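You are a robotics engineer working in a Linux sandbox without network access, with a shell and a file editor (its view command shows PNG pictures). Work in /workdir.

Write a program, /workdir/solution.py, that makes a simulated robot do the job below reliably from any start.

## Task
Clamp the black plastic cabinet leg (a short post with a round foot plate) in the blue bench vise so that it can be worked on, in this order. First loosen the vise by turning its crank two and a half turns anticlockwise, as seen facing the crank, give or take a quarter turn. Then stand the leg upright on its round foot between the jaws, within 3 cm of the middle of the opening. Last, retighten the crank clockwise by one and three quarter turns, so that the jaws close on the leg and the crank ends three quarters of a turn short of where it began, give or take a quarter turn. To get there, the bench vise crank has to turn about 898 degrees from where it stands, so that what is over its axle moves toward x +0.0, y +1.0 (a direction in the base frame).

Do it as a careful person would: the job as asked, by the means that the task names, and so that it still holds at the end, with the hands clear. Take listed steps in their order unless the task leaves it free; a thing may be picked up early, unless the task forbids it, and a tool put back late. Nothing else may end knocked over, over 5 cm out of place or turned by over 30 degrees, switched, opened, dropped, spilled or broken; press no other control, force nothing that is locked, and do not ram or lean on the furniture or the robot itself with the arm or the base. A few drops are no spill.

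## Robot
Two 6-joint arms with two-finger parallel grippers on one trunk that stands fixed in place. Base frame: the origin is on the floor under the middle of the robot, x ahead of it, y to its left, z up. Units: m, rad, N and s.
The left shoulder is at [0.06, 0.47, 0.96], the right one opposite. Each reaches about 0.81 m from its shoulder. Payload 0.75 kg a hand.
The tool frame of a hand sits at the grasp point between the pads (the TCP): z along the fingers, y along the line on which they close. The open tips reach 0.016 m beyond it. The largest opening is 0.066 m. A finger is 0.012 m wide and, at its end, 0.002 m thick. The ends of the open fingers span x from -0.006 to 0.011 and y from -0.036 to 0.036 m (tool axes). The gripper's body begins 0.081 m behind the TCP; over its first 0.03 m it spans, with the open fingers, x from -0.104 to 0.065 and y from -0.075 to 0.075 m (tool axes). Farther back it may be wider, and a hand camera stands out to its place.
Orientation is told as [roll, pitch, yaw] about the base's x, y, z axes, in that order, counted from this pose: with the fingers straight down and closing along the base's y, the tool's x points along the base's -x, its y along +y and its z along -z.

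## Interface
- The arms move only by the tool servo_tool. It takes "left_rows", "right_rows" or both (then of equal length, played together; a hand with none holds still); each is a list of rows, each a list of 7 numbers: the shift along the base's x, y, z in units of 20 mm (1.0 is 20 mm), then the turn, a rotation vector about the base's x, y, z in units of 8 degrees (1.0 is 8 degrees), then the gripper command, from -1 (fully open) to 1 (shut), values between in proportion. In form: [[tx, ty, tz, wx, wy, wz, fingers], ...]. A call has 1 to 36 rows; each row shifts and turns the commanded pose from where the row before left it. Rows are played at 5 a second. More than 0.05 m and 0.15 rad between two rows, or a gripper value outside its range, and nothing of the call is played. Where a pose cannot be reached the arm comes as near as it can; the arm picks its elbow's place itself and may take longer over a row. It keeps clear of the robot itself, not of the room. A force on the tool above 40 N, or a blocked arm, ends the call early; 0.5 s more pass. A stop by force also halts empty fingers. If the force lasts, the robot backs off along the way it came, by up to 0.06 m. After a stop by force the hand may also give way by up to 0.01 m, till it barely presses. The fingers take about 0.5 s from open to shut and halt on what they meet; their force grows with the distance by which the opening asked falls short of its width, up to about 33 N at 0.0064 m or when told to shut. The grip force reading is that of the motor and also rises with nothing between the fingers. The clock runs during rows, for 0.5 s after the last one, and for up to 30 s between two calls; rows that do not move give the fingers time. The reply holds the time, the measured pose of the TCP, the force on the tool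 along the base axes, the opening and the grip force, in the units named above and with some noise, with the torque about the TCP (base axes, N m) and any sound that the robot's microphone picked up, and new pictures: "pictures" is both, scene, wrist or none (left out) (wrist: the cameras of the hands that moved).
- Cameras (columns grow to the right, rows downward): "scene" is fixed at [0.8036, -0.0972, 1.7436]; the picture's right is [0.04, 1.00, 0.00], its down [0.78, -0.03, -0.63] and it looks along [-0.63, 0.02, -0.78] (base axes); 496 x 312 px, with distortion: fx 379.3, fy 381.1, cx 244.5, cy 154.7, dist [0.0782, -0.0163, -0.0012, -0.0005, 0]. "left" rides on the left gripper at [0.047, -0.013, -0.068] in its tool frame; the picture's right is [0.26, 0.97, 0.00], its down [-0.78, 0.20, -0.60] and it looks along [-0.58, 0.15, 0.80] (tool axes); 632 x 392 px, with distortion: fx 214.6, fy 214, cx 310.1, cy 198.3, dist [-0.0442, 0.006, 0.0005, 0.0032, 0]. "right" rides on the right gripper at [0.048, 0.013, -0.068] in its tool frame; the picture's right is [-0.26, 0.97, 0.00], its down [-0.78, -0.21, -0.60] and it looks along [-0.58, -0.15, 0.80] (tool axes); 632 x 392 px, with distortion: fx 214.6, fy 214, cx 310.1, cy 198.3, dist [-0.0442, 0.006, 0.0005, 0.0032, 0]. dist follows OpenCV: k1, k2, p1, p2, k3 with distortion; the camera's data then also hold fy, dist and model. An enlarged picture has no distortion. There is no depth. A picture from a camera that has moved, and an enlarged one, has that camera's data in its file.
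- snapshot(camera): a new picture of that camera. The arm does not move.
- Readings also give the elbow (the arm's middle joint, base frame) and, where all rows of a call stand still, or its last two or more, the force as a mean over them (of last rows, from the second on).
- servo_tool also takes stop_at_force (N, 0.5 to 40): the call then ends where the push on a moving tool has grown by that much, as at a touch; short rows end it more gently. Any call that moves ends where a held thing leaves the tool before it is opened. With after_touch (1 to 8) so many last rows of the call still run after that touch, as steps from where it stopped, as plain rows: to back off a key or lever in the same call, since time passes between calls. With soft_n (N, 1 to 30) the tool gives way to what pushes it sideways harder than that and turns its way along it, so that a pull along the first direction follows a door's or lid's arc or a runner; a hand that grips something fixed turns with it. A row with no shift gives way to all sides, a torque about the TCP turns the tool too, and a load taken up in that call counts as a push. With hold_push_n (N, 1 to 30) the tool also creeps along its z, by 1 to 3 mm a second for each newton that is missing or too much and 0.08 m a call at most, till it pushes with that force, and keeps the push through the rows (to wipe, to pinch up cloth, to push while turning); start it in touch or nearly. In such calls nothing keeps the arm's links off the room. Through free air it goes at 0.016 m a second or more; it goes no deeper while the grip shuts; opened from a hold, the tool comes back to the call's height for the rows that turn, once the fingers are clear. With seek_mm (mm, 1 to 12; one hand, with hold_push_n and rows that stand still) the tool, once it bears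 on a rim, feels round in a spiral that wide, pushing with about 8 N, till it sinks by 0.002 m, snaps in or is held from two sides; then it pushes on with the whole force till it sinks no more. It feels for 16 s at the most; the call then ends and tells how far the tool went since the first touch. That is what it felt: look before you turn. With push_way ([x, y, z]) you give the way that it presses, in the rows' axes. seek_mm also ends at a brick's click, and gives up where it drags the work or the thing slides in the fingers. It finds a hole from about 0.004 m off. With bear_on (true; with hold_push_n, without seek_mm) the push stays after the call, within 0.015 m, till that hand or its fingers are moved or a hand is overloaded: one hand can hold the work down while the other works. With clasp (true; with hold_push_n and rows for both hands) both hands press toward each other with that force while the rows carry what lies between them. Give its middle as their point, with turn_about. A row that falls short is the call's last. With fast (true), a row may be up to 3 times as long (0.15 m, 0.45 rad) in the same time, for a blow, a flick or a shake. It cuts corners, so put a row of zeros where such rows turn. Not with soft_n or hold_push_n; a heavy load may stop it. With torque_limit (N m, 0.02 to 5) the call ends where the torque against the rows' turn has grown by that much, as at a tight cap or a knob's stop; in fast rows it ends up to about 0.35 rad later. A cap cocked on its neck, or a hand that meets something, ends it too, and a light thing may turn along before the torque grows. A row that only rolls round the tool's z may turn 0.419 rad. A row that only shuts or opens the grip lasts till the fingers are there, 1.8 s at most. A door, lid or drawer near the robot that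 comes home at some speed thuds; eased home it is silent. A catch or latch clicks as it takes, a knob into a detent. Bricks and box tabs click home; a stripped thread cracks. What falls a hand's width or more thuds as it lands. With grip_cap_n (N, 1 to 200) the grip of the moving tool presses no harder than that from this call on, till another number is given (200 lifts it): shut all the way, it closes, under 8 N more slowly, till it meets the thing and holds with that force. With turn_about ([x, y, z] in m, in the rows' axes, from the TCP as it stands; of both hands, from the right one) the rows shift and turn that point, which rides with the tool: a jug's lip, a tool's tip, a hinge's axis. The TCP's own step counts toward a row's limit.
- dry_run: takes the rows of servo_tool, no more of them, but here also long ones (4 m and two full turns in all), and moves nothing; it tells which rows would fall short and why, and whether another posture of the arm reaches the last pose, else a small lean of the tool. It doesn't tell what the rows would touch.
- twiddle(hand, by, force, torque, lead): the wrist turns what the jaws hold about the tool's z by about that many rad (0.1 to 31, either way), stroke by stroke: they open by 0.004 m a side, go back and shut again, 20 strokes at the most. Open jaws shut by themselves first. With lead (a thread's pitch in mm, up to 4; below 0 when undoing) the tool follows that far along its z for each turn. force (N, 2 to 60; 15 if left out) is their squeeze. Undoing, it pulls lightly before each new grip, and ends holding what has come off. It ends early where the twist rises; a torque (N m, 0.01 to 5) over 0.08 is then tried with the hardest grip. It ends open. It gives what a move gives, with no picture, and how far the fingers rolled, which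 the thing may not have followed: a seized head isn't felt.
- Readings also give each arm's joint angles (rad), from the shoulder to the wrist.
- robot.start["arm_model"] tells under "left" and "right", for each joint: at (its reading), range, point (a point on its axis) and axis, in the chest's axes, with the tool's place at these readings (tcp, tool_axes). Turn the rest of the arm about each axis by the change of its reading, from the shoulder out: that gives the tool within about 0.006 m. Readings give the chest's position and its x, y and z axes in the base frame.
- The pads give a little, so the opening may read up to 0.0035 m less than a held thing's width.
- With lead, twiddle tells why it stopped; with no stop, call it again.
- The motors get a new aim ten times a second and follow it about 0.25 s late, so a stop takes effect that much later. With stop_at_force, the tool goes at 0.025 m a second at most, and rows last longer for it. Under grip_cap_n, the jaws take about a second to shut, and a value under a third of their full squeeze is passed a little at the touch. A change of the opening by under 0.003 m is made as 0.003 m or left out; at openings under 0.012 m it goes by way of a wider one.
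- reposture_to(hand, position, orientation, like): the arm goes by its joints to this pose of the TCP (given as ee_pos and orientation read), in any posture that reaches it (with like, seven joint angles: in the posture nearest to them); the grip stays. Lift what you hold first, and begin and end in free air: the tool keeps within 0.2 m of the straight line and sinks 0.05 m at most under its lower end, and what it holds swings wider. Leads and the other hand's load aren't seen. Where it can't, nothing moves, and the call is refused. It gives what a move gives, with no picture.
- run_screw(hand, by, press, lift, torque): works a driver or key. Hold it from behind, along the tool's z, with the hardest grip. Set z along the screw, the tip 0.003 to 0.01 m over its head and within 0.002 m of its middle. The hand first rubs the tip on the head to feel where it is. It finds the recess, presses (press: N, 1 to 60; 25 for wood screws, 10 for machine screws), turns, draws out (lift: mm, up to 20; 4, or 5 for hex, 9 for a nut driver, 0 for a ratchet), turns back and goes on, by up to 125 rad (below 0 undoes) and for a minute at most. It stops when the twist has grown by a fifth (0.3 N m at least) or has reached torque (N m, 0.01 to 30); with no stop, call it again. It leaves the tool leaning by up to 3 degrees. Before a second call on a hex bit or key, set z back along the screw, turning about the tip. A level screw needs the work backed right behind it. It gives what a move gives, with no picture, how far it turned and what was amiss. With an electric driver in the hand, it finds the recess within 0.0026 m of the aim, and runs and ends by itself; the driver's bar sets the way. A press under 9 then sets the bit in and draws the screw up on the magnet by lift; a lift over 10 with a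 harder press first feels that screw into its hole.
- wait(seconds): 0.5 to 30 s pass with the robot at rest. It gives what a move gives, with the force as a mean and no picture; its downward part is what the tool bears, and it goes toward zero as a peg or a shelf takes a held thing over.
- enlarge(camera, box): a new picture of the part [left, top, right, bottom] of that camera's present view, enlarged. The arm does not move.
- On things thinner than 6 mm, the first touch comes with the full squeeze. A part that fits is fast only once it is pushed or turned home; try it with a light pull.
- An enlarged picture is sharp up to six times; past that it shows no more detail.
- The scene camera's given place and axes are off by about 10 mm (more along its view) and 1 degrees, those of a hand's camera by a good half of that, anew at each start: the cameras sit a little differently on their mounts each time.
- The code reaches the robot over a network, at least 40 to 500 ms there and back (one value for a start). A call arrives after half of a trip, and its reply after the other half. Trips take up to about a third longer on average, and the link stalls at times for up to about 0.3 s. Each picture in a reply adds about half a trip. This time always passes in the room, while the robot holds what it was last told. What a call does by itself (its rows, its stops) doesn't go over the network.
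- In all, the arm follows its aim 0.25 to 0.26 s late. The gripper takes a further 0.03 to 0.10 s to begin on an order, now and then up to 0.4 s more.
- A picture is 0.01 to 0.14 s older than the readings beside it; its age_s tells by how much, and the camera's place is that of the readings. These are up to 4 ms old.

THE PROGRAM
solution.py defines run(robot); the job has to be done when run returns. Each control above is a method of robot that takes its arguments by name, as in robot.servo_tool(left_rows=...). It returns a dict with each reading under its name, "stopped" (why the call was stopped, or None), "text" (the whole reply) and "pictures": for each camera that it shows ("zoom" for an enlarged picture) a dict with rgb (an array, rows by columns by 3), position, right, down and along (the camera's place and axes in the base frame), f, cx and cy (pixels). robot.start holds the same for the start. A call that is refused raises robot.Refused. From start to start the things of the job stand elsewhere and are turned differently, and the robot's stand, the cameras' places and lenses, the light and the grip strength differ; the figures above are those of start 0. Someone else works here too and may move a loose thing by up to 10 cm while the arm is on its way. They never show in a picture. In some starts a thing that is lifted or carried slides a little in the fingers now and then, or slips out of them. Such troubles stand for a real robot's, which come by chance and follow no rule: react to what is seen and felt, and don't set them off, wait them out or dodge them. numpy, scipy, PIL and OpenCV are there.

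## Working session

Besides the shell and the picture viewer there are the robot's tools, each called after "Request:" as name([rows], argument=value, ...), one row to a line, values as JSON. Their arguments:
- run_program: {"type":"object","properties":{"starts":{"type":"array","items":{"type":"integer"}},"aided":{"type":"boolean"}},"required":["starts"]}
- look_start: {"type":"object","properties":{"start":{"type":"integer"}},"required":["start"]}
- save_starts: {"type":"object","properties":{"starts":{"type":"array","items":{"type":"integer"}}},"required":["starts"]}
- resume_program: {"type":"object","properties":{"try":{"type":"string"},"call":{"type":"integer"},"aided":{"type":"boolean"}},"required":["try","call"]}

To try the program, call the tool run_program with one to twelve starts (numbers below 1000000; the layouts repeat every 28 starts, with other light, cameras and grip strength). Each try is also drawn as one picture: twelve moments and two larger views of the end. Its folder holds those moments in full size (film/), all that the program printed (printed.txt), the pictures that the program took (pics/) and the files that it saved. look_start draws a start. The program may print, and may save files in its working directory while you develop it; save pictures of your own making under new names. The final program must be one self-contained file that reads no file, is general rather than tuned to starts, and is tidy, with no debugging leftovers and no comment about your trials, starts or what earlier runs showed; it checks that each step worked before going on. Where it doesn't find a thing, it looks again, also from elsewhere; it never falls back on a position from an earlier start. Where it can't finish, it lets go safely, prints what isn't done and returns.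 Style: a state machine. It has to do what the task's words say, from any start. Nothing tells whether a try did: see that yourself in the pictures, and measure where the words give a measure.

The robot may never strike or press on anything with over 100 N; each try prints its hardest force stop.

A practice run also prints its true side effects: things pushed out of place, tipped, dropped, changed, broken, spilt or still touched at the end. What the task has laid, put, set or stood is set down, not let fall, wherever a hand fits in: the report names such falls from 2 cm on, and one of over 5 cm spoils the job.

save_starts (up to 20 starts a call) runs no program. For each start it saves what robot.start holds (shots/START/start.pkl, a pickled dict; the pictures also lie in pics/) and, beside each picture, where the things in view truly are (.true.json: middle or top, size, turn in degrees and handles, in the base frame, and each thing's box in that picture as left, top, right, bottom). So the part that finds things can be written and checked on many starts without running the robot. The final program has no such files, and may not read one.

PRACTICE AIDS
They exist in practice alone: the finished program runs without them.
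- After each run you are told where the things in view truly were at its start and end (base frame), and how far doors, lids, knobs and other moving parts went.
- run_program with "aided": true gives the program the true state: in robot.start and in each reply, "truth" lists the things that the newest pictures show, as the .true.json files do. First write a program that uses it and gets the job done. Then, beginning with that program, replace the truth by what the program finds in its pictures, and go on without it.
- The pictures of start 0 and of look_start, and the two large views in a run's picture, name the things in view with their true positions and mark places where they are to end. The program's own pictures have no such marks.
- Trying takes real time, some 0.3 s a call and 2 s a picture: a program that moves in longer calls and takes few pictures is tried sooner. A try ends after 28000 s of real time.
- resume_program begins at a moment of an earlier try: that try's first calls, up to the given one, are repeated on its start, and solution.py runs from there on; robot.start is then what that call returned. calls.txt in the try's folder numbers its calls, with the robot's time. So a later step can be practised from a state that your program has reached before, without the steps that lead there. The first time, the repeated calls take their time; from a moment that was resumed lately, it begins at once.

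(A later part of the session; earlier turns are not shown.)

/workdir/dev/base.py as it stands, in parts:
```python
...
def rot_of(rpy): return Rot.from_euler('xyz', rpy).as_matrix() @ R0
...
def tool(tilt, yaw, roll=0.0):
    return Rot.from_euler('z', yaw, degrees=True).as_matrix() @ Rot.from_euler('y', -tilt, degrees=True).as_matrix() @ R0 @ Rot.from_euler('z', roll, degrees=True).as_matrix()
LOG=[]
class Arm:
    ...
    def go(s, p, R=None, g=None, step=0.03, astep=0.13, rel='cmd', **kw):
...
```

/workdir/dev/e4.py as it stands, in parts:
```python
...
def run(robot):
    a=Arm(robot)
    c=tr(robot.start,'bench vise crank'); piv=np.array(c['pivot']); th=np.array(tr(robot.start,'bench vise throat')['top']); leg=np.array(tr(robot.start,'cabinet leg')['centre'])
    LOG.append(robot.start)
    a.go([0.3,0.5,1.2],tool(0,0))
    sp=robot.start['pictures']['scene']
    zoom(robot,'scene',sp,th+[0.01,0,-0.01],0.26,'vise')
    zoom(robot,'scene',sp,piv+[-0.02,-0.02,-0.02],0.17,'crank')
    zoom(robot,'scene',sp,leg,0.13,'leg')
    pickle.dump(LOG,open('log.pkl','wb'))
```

View /workdir/v/a.png

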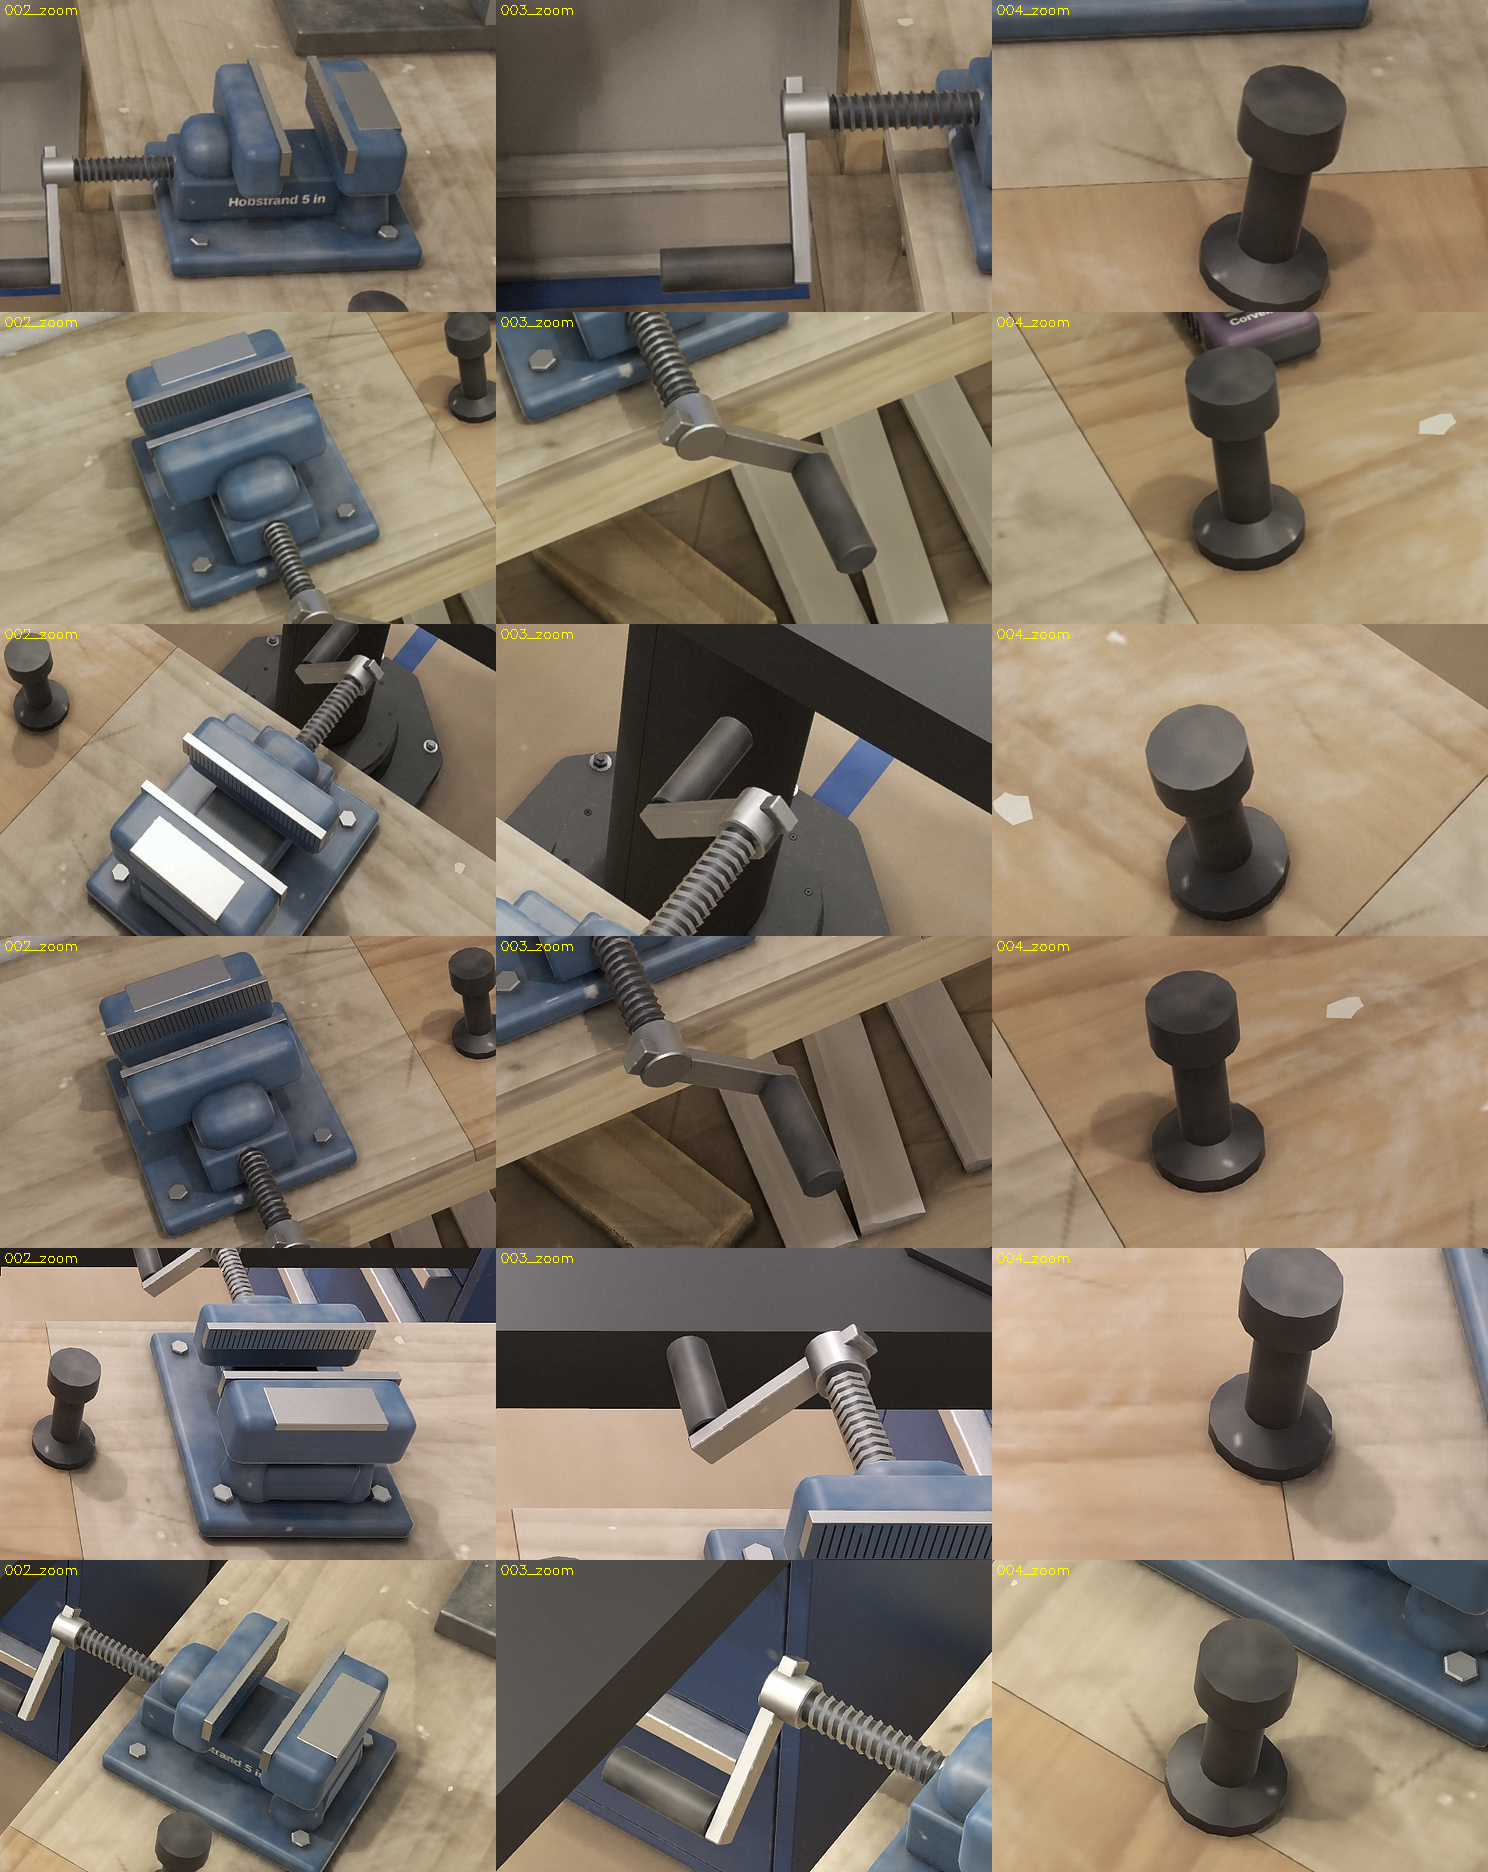

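```bash
cd /workdir; cat > dev/ba0.py <<'EOF'
import pickle,numpy as np
from scipy.optimize import least_squares
from scipy.spatial.transform import Rotation as Rot
def tr(rep,name):
    for t in rep.get('truth',[]):
        if t['name']==name: return t
names='m0 m1 f0 f1 w zt zb a0 a1 aw az b0 b1 bw bz p0 p1 pw'.split()
x0=[-.012,-.004,.044,.052,.06,.11,.085,.06,.09,.04,.11,-.07,.08,.06,.02,-.09,.1,.075]
obs={18:[('b0 -bw bz',200,240),('b1 -bw bz',388,232),('m0 -w zt',280,152),('m1 -w zt',292,151),('m1 -w zb',291,174),('m0 w zt',248,59),('m1 w zt',259,58),('f0 -w zt',345,149),('f1 -w zt',357,148),('f0 -w zb',347,172),('f0 w zt',305,57),('f1 w zt',315,57),('a0 aw az',339,72),('a1 aw az',374,70),('a1 -aw az',402,125),('a0 -aw az',359,127),('p0 -pw 0',172,277),('p1 -pw 0',423,268)],
8:[('m0 -w zt',207,75),('m1 -w zt',205,81),('m0 w zt',374,76),('m1 w zt',376,82),('f0 -w zt',221,123),('f1 -w zt',219,131),('f0 w zt',399,124),('f1 w zt',401,132),('a0 -aw az',265,139),('a0 aw az',374,140),('a1 aw az',388,176),('a1 -aw az',274,175),('b0 -bw bz',180,99),('b1 -bw bz',223,244),('b1 bw bz',381,245),('p1 -pw 0',203,289),('p1 pw 0',413,290)],
9:[('m0 -w zt',202,158),('m1 -w zt',212,162),('m0 w zt',281,58),('m1 w zt',290,61),('f0 -w zt',260,189),('f1 -w zt',270,193),('f0 w zt',338,84),('f1 w zt',347,88),('a0 aw az',350,111),('a1 aw az',381,124),('a1 -aw az',335,196),('a0 -aw az',299,180),('b0 -bw bz',137,190),('b1 -bw bz',300,277),('b1 bw bz',369,180)],
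3:[('m0 -w zt',189,109),('m1 -w zt',182,116),('m0 w zt',327,213),('m1 w zt',321,221),('f0 -w zt',146,156),('f1 -w zt',140,163),('f0 w zt',288,264),('f1 w zt',282,272),('a0 -aw az',159,192),('a0 aw az',244,257),('a1 aw az',214,293),('a1 -aw az',129,226),('b0 bw bz',348,194),('b1 -bw bz',120,248)],
23:[('f1 w zt',131,91),('f0 w zt',133,96),('f1 -w zt',292,43),('f0 -w zt',295,47),('m1 w zt',145,131),('m0 w zt',148,136),('m1 -w zt',311,79),('m0 -w zt',313,83),('a1 aw az',149,50),('a1 -aw az',247,21),('a0 aw az',158,72),('b0 bw bz',201,252),('b0 -bw bz',346,198)]}
D={}
for s in obs:
    L=pickle.load(open(f'runs/007_start{s}/log.pkl','rb')); o=np.array(tr(L[0],'bench vise throat')['top']);o[2]=.88
    D[s]=([r for r in L if r.get('tag')=='vise'][0]['pictures']['zoom'],o)
def res(x):
    P=dict(zip(names,x)); r=[]
    for k,s in enumerate(obs):
        pic,o=D[s]; e=x[len(names)+6*k:][:6]
        C=Rot.from_rotvec(e[:3]).as_matrix()@np.stack([pic['right'],pic['down'],pic['along']],1)
        for d,u,v in obs[s]:
            X=np.array([eval(t,{},P) for t in d.split()])+o
            c=C.T@(X-pic['position']-e[3:]); r+=list(c[:2]/c[2]*pic['f']+[pic['cx']-u,pic['cy']-v])
        r+=list(e[:3]/0.015)+list(e[3:]/0.01)
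    r.append(((P['m1']+P['f0'])/2-0.02)*1000)
    return r
s=least_squares(res,x0+[0]*30,loss='soft_l1')
print(dict(zip(names,(s.x*1000).round(1).tolist())),np.std(s.fun)); print((s.x[len(names):].reshape(-1,6)*1000).round(0))
EOF
python3 dev/ba0.py
```

```text
{'m0': -9.1, 'm1': -1.2, 'f0': 41.2, 'f1': 48.8, 'w': 66.4, 'zt': 107.5, 'zb': 86.5, 'a0': 59.1, 'a1': 90.7, 'aw': 40.3, 'az': 109.4, 'b0': -64.0, 'b1': 87.4, 'bw': 60.8, 'bz': 21.4, 'p0': -88.2, 'p1': 112.6, 'pw': 80.7} 1.3464417662567032
[[ 15.  -4.  26.   1.  -3. -22.]
 [-14.  -8.  16.   9.   0.  -7.]
 [ 12.  12.   4.  11. -11.  -4.]
 [ -2.   3. -11. -17.  -6.  -6.]
 [ -7.  -3. -10. -21.  16.   1.]]
```

```bash
cd /workdir; cat > dev/vis0.py <<'EOF'
import numpy as np, cv2, itertools
from scipy.spatial import ConvexHull
from scipy.spatial.transform import Rotation as Rot
from scipy.ndimage import map_coordinates
def box(x0,x1,w,z0,z1,r=0.0):
    c=np.array(list(itertools.product((x0+r,x1-r),(-w+r,w-r),(z0+r,z1-r))))
    if r==0: return c
    d=np.array([(a,b,e) for a,b,e in itertools.product(range(4),repeat=3) if a+b+e==3],float); d/=np.linalg.norm(d,axis=1)[:,None]
    s=np.array(list(itertools.product((-1,1),repeat=3)))
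    return (c[:,None]+r*s[:,None]*d).reshape(-1,3)
def turned(prof,n=16,ph=0):
    a=np.arange(n)*2*np.pi/n+ph
    return np.vstack([np.c_[r*np.cos(a),r*np.sin(a),np.full(n,z)] for z,r in prof])
def alongx(prof): return turned(prof)[:,[2,0,1]]
P0=dict(pt=7.5,w=65,zt=106,zb=86,a0=18,a1=49,aw=40,az=108,b0=-104,b1=46,bw=60,bz=20,br=7,
 p0=-127,p1=70,pw=80,pz=16,pr=5, s0=-112,s1=10,sw=35,sz=60,sr=5, j0=4,j1=58,jw=65,jz0=58,jz1=105,jr=10,
 m0=-36,m1=-4,mw=65,mz0=58,mz1=105,mr=10, n0=-68,nw=27,nz0=45,nz1=88,nr=20, c0=5,c1=54,cw=42,cr=12,
 hx=-163.,hr=13,h0=-12,h1=12,ax0=-8,ax1=0,aw2=9,al0=-22,al1=89,g0=-76,gr=11,cz=50,R=80,sc=9)
def vise(P,gap,ang):
    q=type('Q',(),{k:v/1000 for k,v in P.items()}); g=np.array([-gap,0,0])
    parts=[('blue',box(q.p0,q.p1,q.pw,0,q.pz,q.pr)),('blue',box(q.s0,q.s1,q.sw,0,q.sz,q.sr)),
     ('blue',box(q.j0,q.j1,q.jw,q.jz0,q.jz1,q.jr)),('blue',box(q.c0,q.c1,q.cw,0,0.08,q.cr)),
     ('blue',box(q.m0,q.m1,q.mw,q.mz0,q.mz1,q.mr)+g),('blue',box(q.n0,-0.01,q.nw,q.nz0,q.nz1,q.nr)+g),
     ('steel',box(0,q.pt,q.w,q.zb,q.zt)),('steel',box(-q.pt,0,q.w,q.zb,q.zt)+g),('steel',box(q.a0,q.a1,q.aw,0.1,q.az))]
    for x in (q.b0,q.b1):
        for y in (-q.bw,q.bw): parts.append(('steel',turned([(0.012,q.br),(q.bz,q.br)],8)+[x,y,0]))
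    Rx=Rot.from_rotvec([-ang,0,0]).as_matrix(); o=g+[q.hx,0,q.cz]
    cr=[('screw',alongx([(0,q.sc),(0.13,q.sc)])),('crank',alongx([(q.h0,q.hr),(q.h1,q.hr)])),('crank',box(q.ax0,q.ax1,q.aw2,q.al0,q.al1)),('dark',alongx([(q.g0,q.gr),(q.ax0,q.gr)])+[0,0,q.R])]
    return parts+[(l,v@Rx.T+o) for l,v in cr]
L0=dict(fr=26,fh=8,ch=16,cr=14,pr=13,hz=72,hr=20,H=95)
def leg(P):
    q=type('Q',(),{k:v/1000 for k,v in P.items()})
    return [('dark',turned([(0,q.fr),(q.fh,q.fr),(q.ch,q.cr)],24)),('dark',turned([(0.005,q.pr),(0.08,q.pr)],24)),('dark',turned([(q.hz,q.hr),(q.H,q.hr)],24))]
class Cam:
    def __init__(s,pic):
        s.K=np.array([[pic['f'],0,pic['cx']],[0,pic.get('fy',pic['f']),pic['cy']],[0,0,1]])
        s.rgb=pic['rgb'] if 'dist' not in pic else cv2.undistort(pic['rgb'],s.K,np.array(pic['dist']))
        s.R=Rot.from_matrix(np.stack([pic['right'],pic['down'],pic['along']],1)).as_matrix(); s.p=np.array(pic['position'])
        s.f=cv2.GaussianBlur(s.rgb.astype(np.float32),(0,0),0.6)
    def px(s,C): return (C[...,:2]/C[...,2:])*np.diag(s.K)[:2]+s.K[:2,2]
    def ray(s,u): return np.concatenate([(u-s.K[:2,2])/np.diag(s.K)[:2],np.ones(u.shape[:-1]+(1,))],-1)
def first_hit(eqs,o,d):
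    best=np.full(len(d),np.inf); idx=np.full(len(d),-1)
    for i,e in enumerate(eqs):
        den=d@e[:,:3].T; t=-(e[:,:3]@o+e[:,3])/np.where(abs(den)<1e-12,1e-12,den)
        lo=np.where(den<0,t,-np.inf).max(1); hi=np.where(den>=0,t,np.inf).min(1)
        m=(lo<hi)&(lo>0)&(lo<best); best[m]=lo[m]; idx[m]=i
    return idx
def outline(cam,parts,R,p,step=4,off=1.5):
    """R,p camera pose in model frame. returns part idx, va, vb, t, pixel, normal, outer idx"""
    eqs=[np.unique(ConvexHull(v).equations.round(7),axis=0) for l,v in parts]
    out=[]
    for i,(l,v) in enumerate(parts):
        C=(v-p)@R
        if C[:,2].min()<0.01: continue
        u=cam.px(C); h=ConvexHull(u).vertices; a=h; b=np.roll(h,-1)
        e=u[b]-u[a]; ln=np.linalg.norm(e,axis=1); cum=np.r_[0,np.cumsum(ln)]
        s=np.arange(step/2,cum[-1],step); k=np.searchsorted(cum,s)-1; t=(s-cum[k])/ln[k]
        za,zb=C[a[k],2],C[b[k],2]; t3=t*za/(t*za+(1-t)*zb)
        n=np.c_[e[k,1],-e[k,0]]/ln[k,None]
        out.append(np.c_[np.full(len(k),i),a[k],b[k],t3,u[a[k]]+t[:,None]*e[k],n])
    o=np.vstack(out); H,W=cam.rgb.shape[:2]
    o=o[(o[:,4]>6)&(o[:,4]<W-7)&(o[:,5]>6)&(o[:,5]<H-7)]
    u,n=o[:,4:6],o[:,6:8]
    ins=first_hit(eqs,p,cam.ray(u-n*0.3)@R.T); ou=first_hit(eqs,p,cam.ray(u+n*off)@R.T)
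    lab=np.array([l for l,v in parts]+['none'])
    k=(ins==o[:,0])&(lab[ins]!=lab[ou])
    return o[k],lab[ins][k],lab[ou][k]
def blueness(c): return (c[...,2]-c[...,0])/(c[...,2]+c[...,0]+20)
def search(cam,u,n,li,lo,rng,d=2.0):
    s=np.arange(-rng-d,rng+d+0.01,0.5); k=int(d*2)
    q=(u[:,None]+s[None,:,None]*n[:,None]).astype(np.float32)
    c=cv2.remap(cam.f,q[...,0],q[...,1],cv2.INTER_LINEAR,borderMode=cv2.BORDER_REPLICATE)
    g=np.linalg.norm(c[:,k+1:len(s)-k+1]-c[:,k-1:-k-1],axis=2)
    ci,co=c[:,:-2*k],c[:,2*k:]
    db=blueness(ci)-blueness(co); dl=(co.mean(2)-ci.mean(2))/(co.mean(2)+ci.mean(2)+20)
    gate=np.ones_like(g)
    gate=np.where((li=='blue')[:,None],np.clip(db/0.15,0,1),gate)
    gate=np.where((lo=='blue')[:,None],np.clip(-db/0.15,0,1),gate)
    gate=np.where((li=='dark')[:,None],np.clip(dl/0.2,0,1),gate)
    sc=np.sqrt(g)*gate*np.exp(-0.5*(s[k:-k]/rng)**2); j=sc[:,1:-1].argmax(1)+1; r=np.arange(len(j))
    for _ in range(3): j=np.clip(j+(g[r,j+1]>g[r,j])*1-(g[r,j-1]>g[r,j])*1,1,g.shape[1]-2)
    a,b,e=g[r,j-1],g[r,j],g[r,j+1]; sub=np.clip(0.5*(a-e)/np.minimum(a-2*b+e,-1e-6),-1,1)
    return s[k:-k][j]+0.5*sub, gate[r,j]*np.clip(b/15,0,1)
def draw(cam,parts,R,p,z=2):
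    im=cv2.resize(cam.rgb[...,::-1],None,fx=z,fy=z,interpolation=cv2.INTER_CUBIC)
    o,li,lo=outline(cam,parts,R,p,step=2)
    for u,l in zip(o[:,4:6],li): cv2.circle(im,tuple(np.round((u+.5)*z-.5).astype(int).tolist()),1 if z>1 else 0,{'blue':(0,0,255),'dark':(0,255,255)}.get(l,(0,255,0)),-1)
    return im
EOF
cat > dev/ba1.py <<'EOF'
import sys,pickle,json; sys.path.insert(0,'dev')
from vis0 import *
from scipy.optimize import least_squares
def tr(rep,name):
    for t in rep.get('truth',[]):
        if t['name']==name: return t
E={18:[15,-4,26,1,-3,-22],8:[-14,-8,16,9,0,-7],9:[12,12,4,11,-11,-4],3:[-2,3,-11,-17,-6,-6],23:[-7,-3,-10,-21,16,1],7:[0,0,0,0,0,0]}
S=list(E); D={}
for s in S:
    L=pickle.load(open(f'runs/007_start{s}/log.pkl','rb')); o=np.array(tr(L[0],'bench vise throat')['top'])+[0.041,0,-0.06]
    D[s]=({r['tag']:Cam(r['pictures']['zoom']) for r in L if 'tag' in r},o,np.array(tr(L[0],'cabinet leg')['centre'])*[1,1,0]-o*[1,1,0])
P=dict(P0); P.update({'L'+k:v for k,v in L0.items()}); P['gap']=42.4; P['lx']=0
names=list(P); x=np.r_[[P[k] for k in names],np.array([E[s] for s in S]).ravel()]; xi=x.copy(); N=len(names)
def model(x,s):
    P=dict(zip(names,x)); return vise(P,P['gap']/1000,np.radians(-138))+[(l,v+D[s][2]+[P['lx']/1000,0,0]) for l,v in leg({k[1:]:v for k,v in P.items() if k[0]=='L'})]
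def pose(x,s,cam):
    e=x[N+6*S.index(s):][:6]/1000
    return Rot.from_rotvec(e[:3]).as_matrix()@cam.R, cam.p+e[3:]-D[s][1]
for it,(rng,free) in enumerate([(30,0),(20,0),(12,0),(8,0),(8,1),(6,1),(5,1),(4,1),(3,1),(3,1)]):
    M=[]
    for s in S:
        parts=model(x,s)
        for tag,cam in D[s][0].items():
            if rng>10 and tag!='vise': continue
            o,li,lo=outline(cam,parts,*pose(x,s,cam),off=3)
            dd,w=search(cam,o[:,4:6],o[:,6:8],li,lo,rng*(1 if tag=='vise' else 1.6))
            w[li=='screw']=0
            if rng>10: w[(li!='blue')&(lo!='blue')]=0
            base=np.cumsum([0]+[len(v) for l,v in parts])[o[:,0].astype(int)]
            M.append((s,cam,base+o[:,1].astype(int),base+o[:,2].astype(int),o[:,3:4],o[:,4:6]+dd[:,None]*o[:,6:8],o[:,6:8],w))
    def res(x):
        V={s:np.vstack([v for l,v in model(x,s)]) for s in S}; r=[]
        for s,cam,a,b,t,u,n,w in M:
            R,p=pose(x,s,cam); r.append(((cam.px((V[s][a]*(1-t)+V[s][b]*t-p)@R)-u)*n).sum(1)*w)
        return np.concatenate(r)
    r0=res(x); J=np.stack([(res(x+0.01*np.eye(len(x))[i])-r0)/0.01 for i in range(len(x))],1)
    pr=np.r_[np.full(N,1/4 if free else 100),np.tile([1/15]*3+[1/12]*3,len(S))]; tgt=np.r_[xi[:N],np.zeros(6*len(S))]
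    for k in ('R','LH','cz'): pr[names.index(k)]=100
    dx=np.zeros(len(x))
    for _ in range(8):
        w=1/(1+((r0+J@dx)/(rng/4))**2)/4
        dx=np.linalg.solve(J.T@(J*w[:,None])+np.diag(pr**2),-J.T@(w*r0)-pr**2*(x-tgt))
    x=x+dx; print(rng,np.median(abs(r0)))
print({k:round(float(v),1) for k,v in zip(names,x)}); print(x[N:].reshape(-1,6).round())
json.dump({k:round(float(v),1) for k,v in zip(names,x)},open('dev/P1.json','w'))
cv2.imwrite('v/a.png',np.vstack([np.hstack([draw(c,model(x,s),*pose(x,s,c),z=2) for t,c in D[s][0].items() if t==('vise') or t==tt]) for s,tt in ((18,'crank'),(9,'leg'),(23,'crank'))]))
EOF
time python3 dev/ba1.py
```

```text
30 0.95162744820109
20 0.4185565370912361
12 0.4257843615123885
8 1.116677367077761
8 1.160338073968838
6 0.3962044763519389
5 0.1983729004860512
4 0.18823752403255817
3 0.1810248792170835
3 0.17830271217973503
{'pt': 7.3, 'w': 65.3, 'zt': 110.4, 'zb': 88.4, 'a0': 16.0, 'a1': 49.3, 'aw': 39.5, 'az': 110.5, 'b0': -104.4, 'b1': 45.5, 'bw': 60.1, 'bz': 24.7, 'br': 7.0, 'p0': -129.4, 'p1': 70.6, 'pw': 79.7, 'pz': 19.8, 'pr': 5.8, 's0': -119.1, 's1': 10.0, 'sw': 34.5, 'sz': 60.4, 'sr': 3.7, 'j0': 1.2, 'j1': 50.3, 'jw': 64.5, 'jz0': 60.0, 'jz1': 110.0, 'jr': 9.4, 'm0': -34.9, 'm1': -1.5, 'mw': 64.4, 'mz0': 60.1, 'mz1': 109.9, 'mr': 8.8, 'n0': -69.9, 'nw': 29.4, 'nz0': 45.0, 'nz1': 89.6, 'nr': 16.3, 'c0': 5.0, 'c1': 52.0, 'cw': 41.6, 'cr': 12.4, 'hx': -169.1, 'hr': 13.9, 'h0': -12.7, 'h1': 15.9, 'ax0': -10.7, 'ax1': -1.9, 'aw2': 8.6, 'al0': -19.5, 'al1': 89.5, 'g0': -80.7, 'gr': 11.7, 'cz': 50.0, 'R': 80.0, 'sc': 9.0, 'Lfr': 25.9, 'Lfh': 7.8, 'Lch': 16.0, 'Lcr': 14.0, 'Lpr': 11.8, 'Lhz': 74.0, 'Lhr': 19.9, 'LH': 95.0, 'gap': 42.8, 'lx': -8.4}
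[[  0.  -8.  19.  -6.  15. -11.]
 [ -3.  -7.  10.   4.  -7. -13.]
 [  1.   1.  -8.  -6.  -3.   5.]
 [ -1.   1. -16. -20.  -9. -12.]
 [  1.   1. -20. -12.  18.  -0.]
 [-12.   3. -21. -16.   9.  -2.]]
real	0m9.270s
user	0m10.449s
sys	0m0.197s
```

View /workdir/v/a.png

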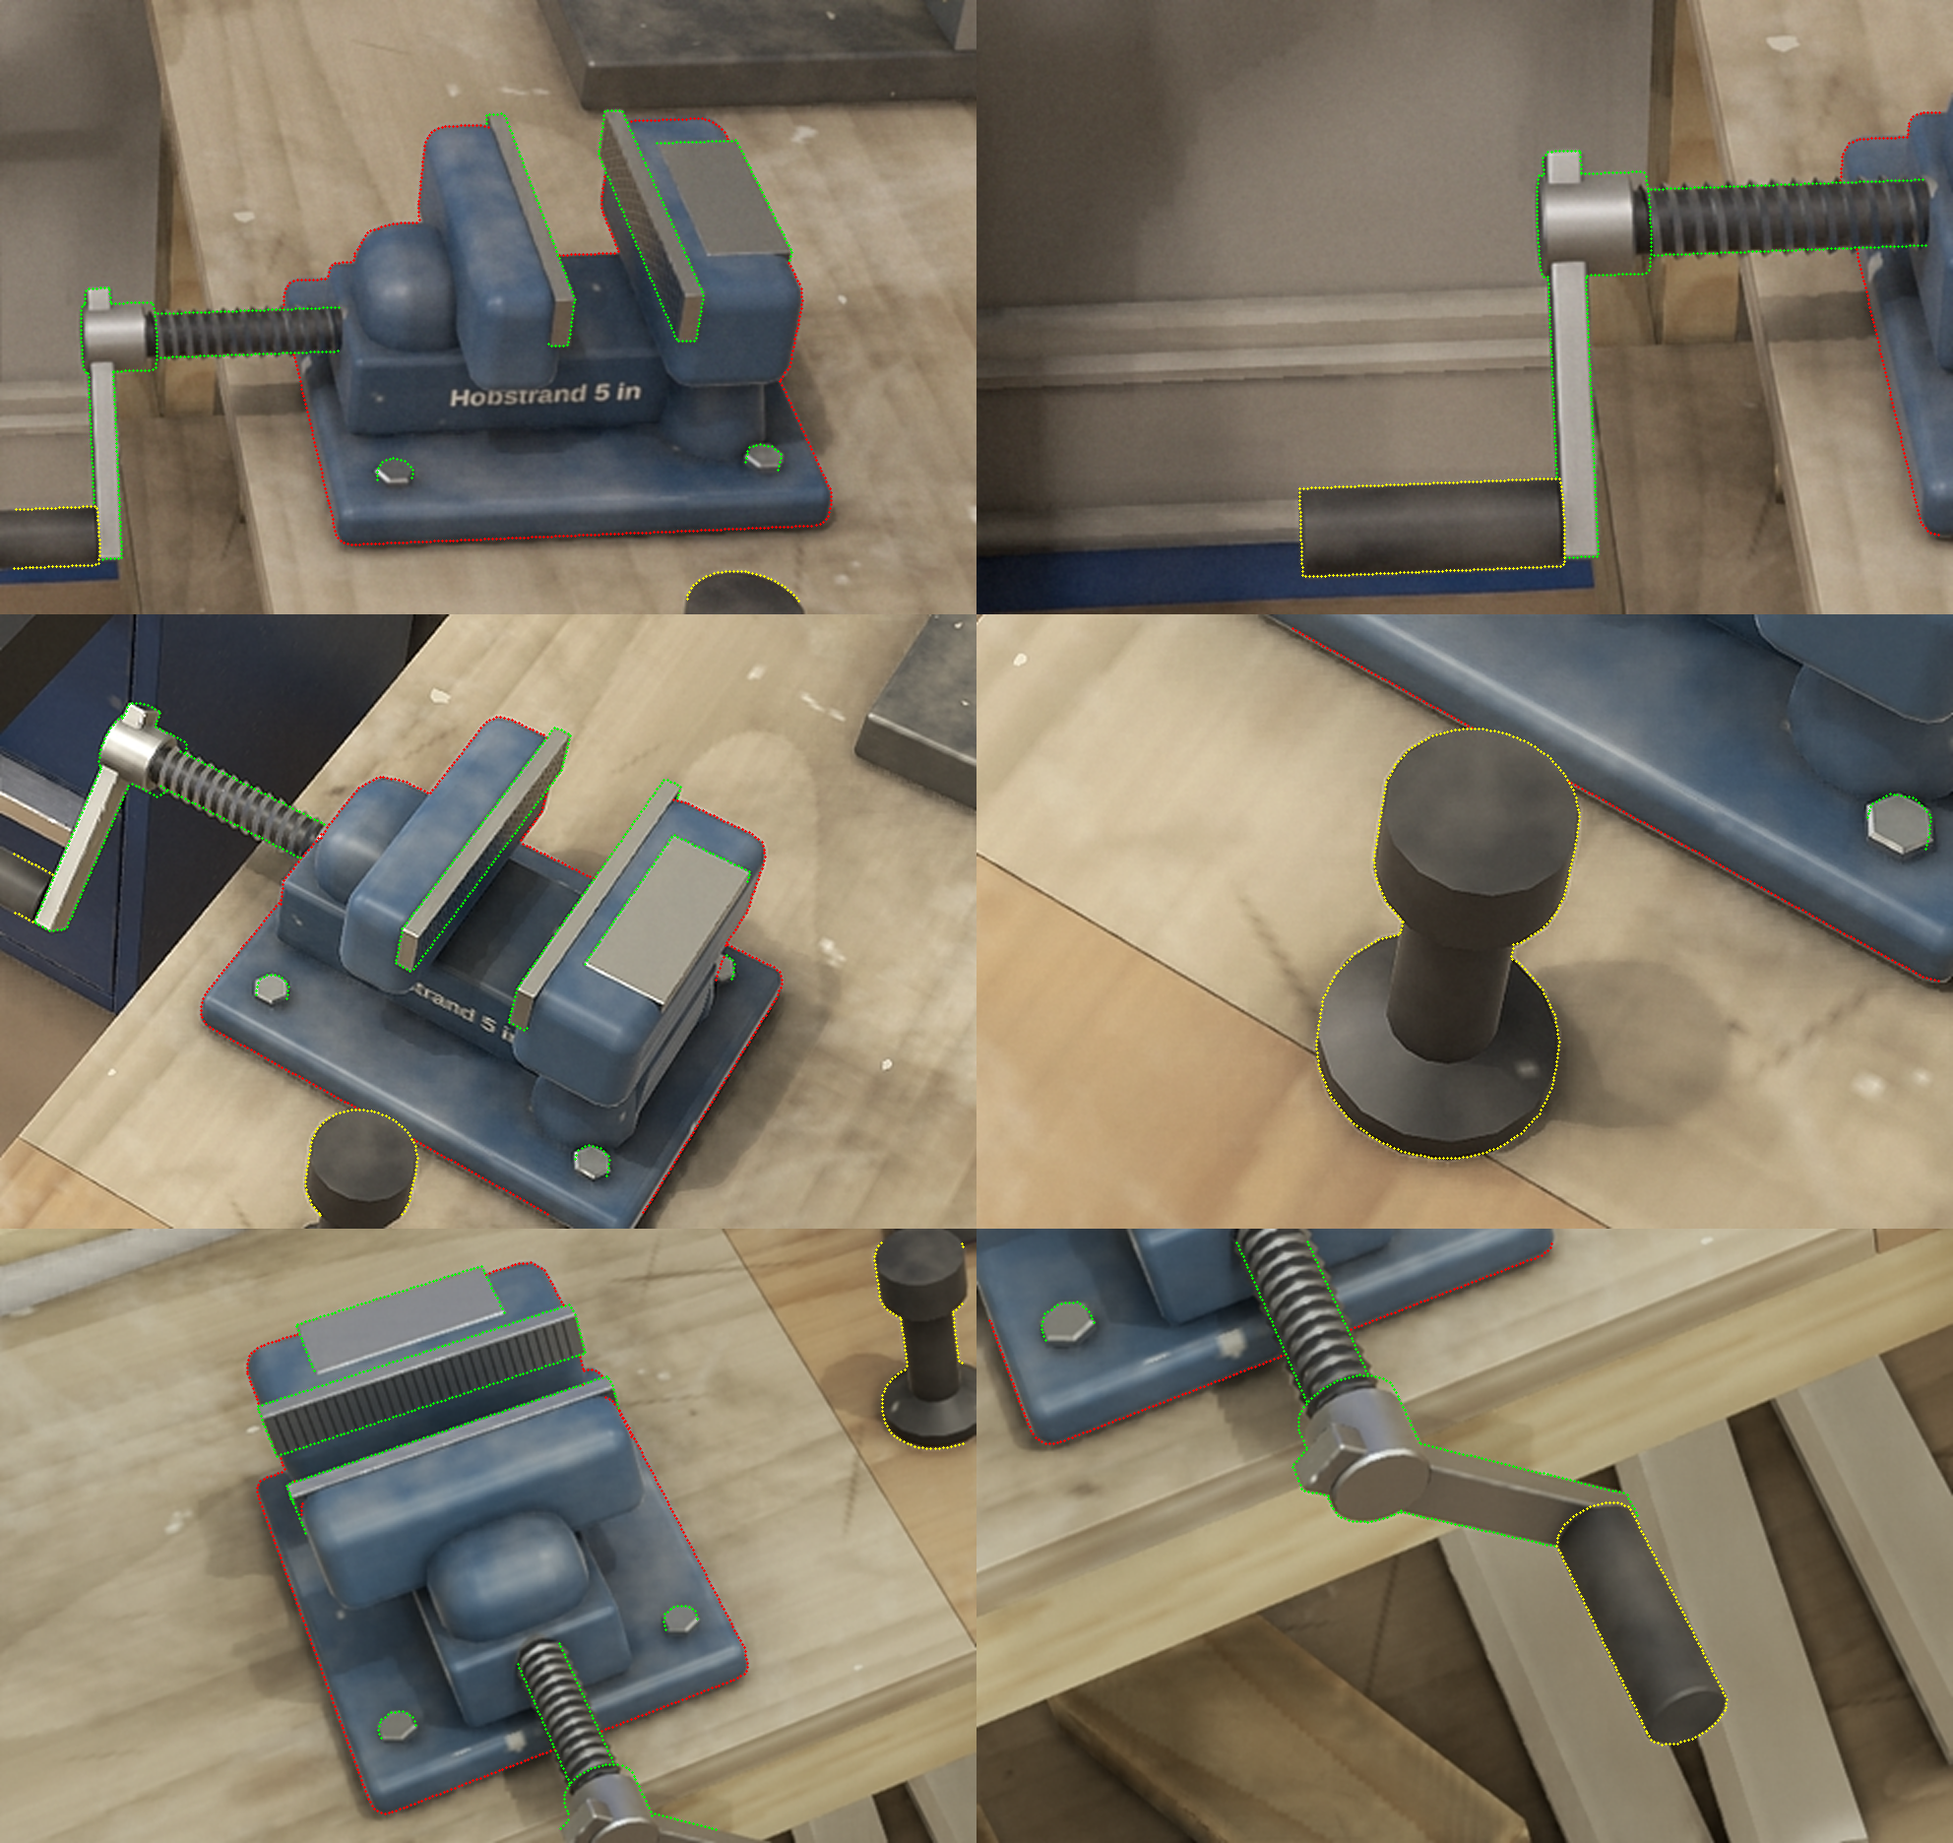

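```bash
cd /workdir; python3 -c "
import sys,pickle; sys.path.insert(0,'dev')
from vis0 import *
L=pickle.load(open('runs/004_start8/log.pkl','rb'))
c=Cam(L[3]['pictures']['left'])
im=(255*(c.rgb[100:,:,::-1]/255.)**0.55).astype(np.uint8)
cv2.imwrite('v/a.png',cv2.resize(im,None,fx=3,fy=3,interpolation=cv2.INTER_CUBIC))
"
```

```text
(no output)
```

View /workdir/v/a.png

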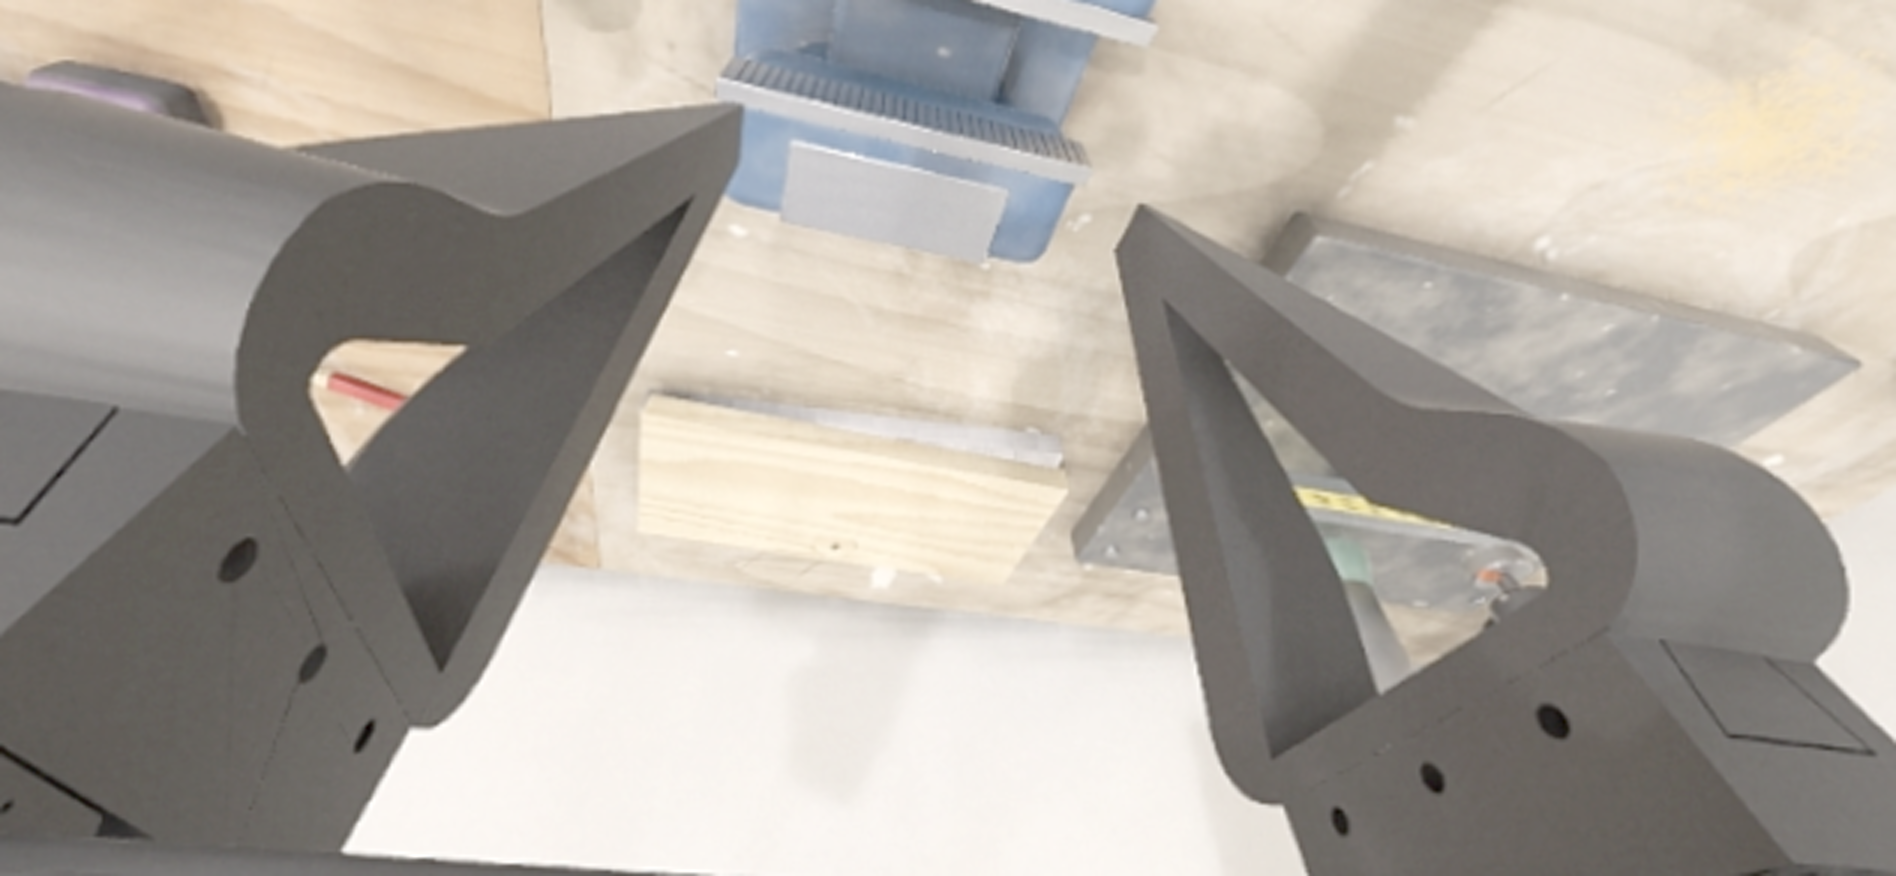

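```bash
cd /workdir; cat > dev/f0.py <<'EOF'
import sys,pickle; sys.path.insert(0,'dev')
from vis0 import *
from base import rot_of
from scipy.optimize import least_squares
L=pickle.load(open('runs/004_start8/log.pkl','rb')); r=L[3]
c=Cam(r['pictures']['left']); Rt=rot_of(r['left_orientation']); R=Rt.T@c.R; p=Rt.T@(c.p-r['left_ee_pos']); print(p,R)
pts=dict(A=(742,104,1140,204),B=(739,158,1116,252),C=(480,672,1212,730),D=(510,214,1410,406),E=(400,183,1555,428),F=(236,380,1636,560),G=(243,431,1610,628),H=(410,727,1283,803),h1=(238,560,1553,721),h2=(313,663,1433,777),h3=(364,735,1340,821),k=(17,522,1730,738),k2=(117,408,1662,642),T=(693,195,1164,300),U=(443,672,1273,756))
for k,v in pts.items():
    u=(np.array(v,float).reshape(2,2)+.5)/3-.5+[0,100]
    s=least_squares(lambda X:(c.px((np.array([X*[1,-1,1],X])-p)@R)-u).ravel(),[0,0.035,-0.02]); print(k,(s.x*1000).round(1),s.fun.round(1))
for i in range(12):
    s=pickle.load(open(f'shots/{i}/start.pkl','rb')); c=Cam(s['pictures']['left']); Rt=rot_of(s['left_orientation']); print(i,(Rt.T@(c.p-s['left_ee_pos'])).round(3),(Rt.T@c.R)[:,2].round(2),c.K[0].round(),c.rgb.shape)
EOF
python3 dev/f0.py
```

```text
[ 0.04776989 -0.01205715 -0.06670459] [[ 2.57405992e-01 -7.74887164e-01 -5.77314505e-01]
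 [ 9.66303306e-01  2.06587312e-01  1.53556516e-01]
 [ 2.76878731e-04 -5.97387282e-01  8.01952841e-01]]
A [12.7 28.  14.7] [-0.   0.1  0.  -0.2]
B [ 5.2 27.6 13.8] [-0.2  0.8  0.2 -0.9]
C [-16.4  33.7 -42. ] [ 0.4 -3.4 -0.5  4.1]
D [ 23.   31.4 -33.2] [-0.1  0.3  0.1 -0.3]
E [ 28.9  31.7 -40.5] [ 0.  -0.2 -0.   0.2]
F [ 24.8  33.5 -48.2] [ 1.3 -7.6 -1.8 10.8]
G [ 22.5  33.1 -49.6] [ 0.3 -2.  -0.4  2.8]
H [ -8.9  33.4 -49.1] [ 0.1 -1.1 -0.1  1.3]
h1 [ 16.1  33.8 -51.6] [ 0.1 -0.8 -0.1  1.1]
h2 [  6.6  33.5 -51.6] [ 0.1 -0.8 -0.1  1.1]
h3 [ -3.2  33.4 -51.6] [ 0.1 -0.6 -0.1  0.8]
k [ 22.   36.4 -54.1] [ 0.1 -0.6 -0.1  0.9]
k2 [ 21.8  37.9 -49.2] [ 0.1 -0.7 -0.2  1. ]
T [ 7.5 29.4 -1.2] [ 0.  -0.1 -0.   0.2]
U [ -7.   32.6 -46.4] [ 0.1 -0.8 -0.1  1. ]
0 [ 0.047 -0.012 -0.067] [-0.58  0.15  0.8 ] [215.   0. 310.] (392, 632, 3)
1 [ 0.048 -0.013 -0.067] [-0.58  0.15  0.8 ] [215.   0. 310.] (392, 632, 3)
2 [ 0.047 -0.013 -0.067] [-0.58  0.15  0.8 ] [215.   0. 310.] (392, 632, 3)
3 [ 0.048 -0.014 -0.067] [-0.58  0.15  0.8 ] [215.   0. 310.] (392, 632, 3)
4 [ 0.047 -0.013 -0.067] [-0.58  0.15  0.8 ] [215.   0. 310.] (392, 632, 3)
5 [ 0.048 -0.013 -0.066] [-0.58  0.15  0.8 ] [215.   0. 310.] (392, 632, 3)
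6 [ 0.048 -0.013 -0.067] [-0.57  0.15  0.8 ] [215.   0. 310.] (392, 632, 3)
7 [ 0.047 -0.013 -0.067] [-0.58  0.15  0.8 ] [215.   0. 310.] (392, 632, 3)
8 [ 0.048 -0.012 -0.066] [-0.58  0.15  0.8 ] [215.   0. 310.] (392, 632, 3)
9 [ 0.047 -0.012 -0.067] [-0.58  0.15  0.8 ] [215.   0. 310.] (392, 632, 3)
10 [ 0.048 -0.012 -0.067] [-0.58  0.15  0.8 ] [215.   0. 310.] (392, 632, 3)
11 [ 0.047 -0.013 -0.067] [-0.58  0.15  0.8 ] [215.   0. 310.] (392, 632, 3)
```

```bash
cd /workdir; cat > dev/e5.py <<'EOF'
def tr(rep,name):
    for t in rep.get('truth',[]):
        if t['name']==name: return t
def run(robot):
    import io,contextlib
    a=Arm(robot)
    c=tr(robot.start,'bench vise crank'); piv=np.array(c['pivot']); T=np.array(tr(robot.start,'bench vise throat')['top']); leg=np.array(tr(robot.start,'cabinet leg')['centre'])
    LOG.append(robot.start)
    f=open('out.txt','w')
    with contextlib.redirect_stdout(f):
        for g in (0,1,-1):
            LOG.append(robot.servo_tool(left_rows=[[0]*6+[g]]*4,right_rows=[[0]*6+[g]]*4,pictures='wrist')); LOG[-1]['tag']='fing'
        def look(p,R):
            a.go(p,R); a.rows([[0]*6+[-1]],pictures='wrist'); LOG[-1]['tag']='view'
        look(T+[-0.07,-0.02,0.22],tool(10,-75))
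        look(T+[-0.07,0.02,0.20],tool(20,-75))
        look(T+[-0.02,0.02,0.15],tool(25,-75))
        look(T+[0.02,0.0,0.10],tool(30,-75))
        look(T+[0.02,0.0,0.10],tool(45,-60))
        look(T+[-0.02,0.0,0.17],tool(10,0))
        look(piv+[0,0.0,0.2],tool(10,0))
        look(piv+[-0.05,0.0,0.15],tool(35,0))
        look(piv+[-0.06,0.06,0.06],tool(35,0))
        look(piv+[-0.06,-0.06,0.06],tool(35,0))
        look(piv+[-0.06,-0.06,0.0],tool(35,0))
        for tilt in (25,35,45):
          for dz in (0,-0.012):
            R=tool(tilt,0); w=np.degrees(Rot.from_matrix(R@a.cR.T).as_rotvec())/8
            P=lambda t: piv+[-0.07,0.08*np.sin(t),0.08*np.cos(t)+dz]
            ts=np.radians(np.arange(-90,271,20)); ps=[a.cp]+[P(t) for t in ts]
            rows=[list((ps[i+1]-ps[i])/0.02)+(list(w) if i==0 else [0,0,0])+[-0.2] for i in range(len(ts))]
            r=robot.dry_run(left_rows=[list(map(float,x)) for x in rows]); print(tilt,dz,r['text'])
        print({k:v for k,v in r.items() if k!='truth'})
    f.close()
    pickle.dump(LOG,open('log.pkl','wb'))
EOF
cat dev/base.py dev/e5.py > solution.py
```

```text
(no output)
```

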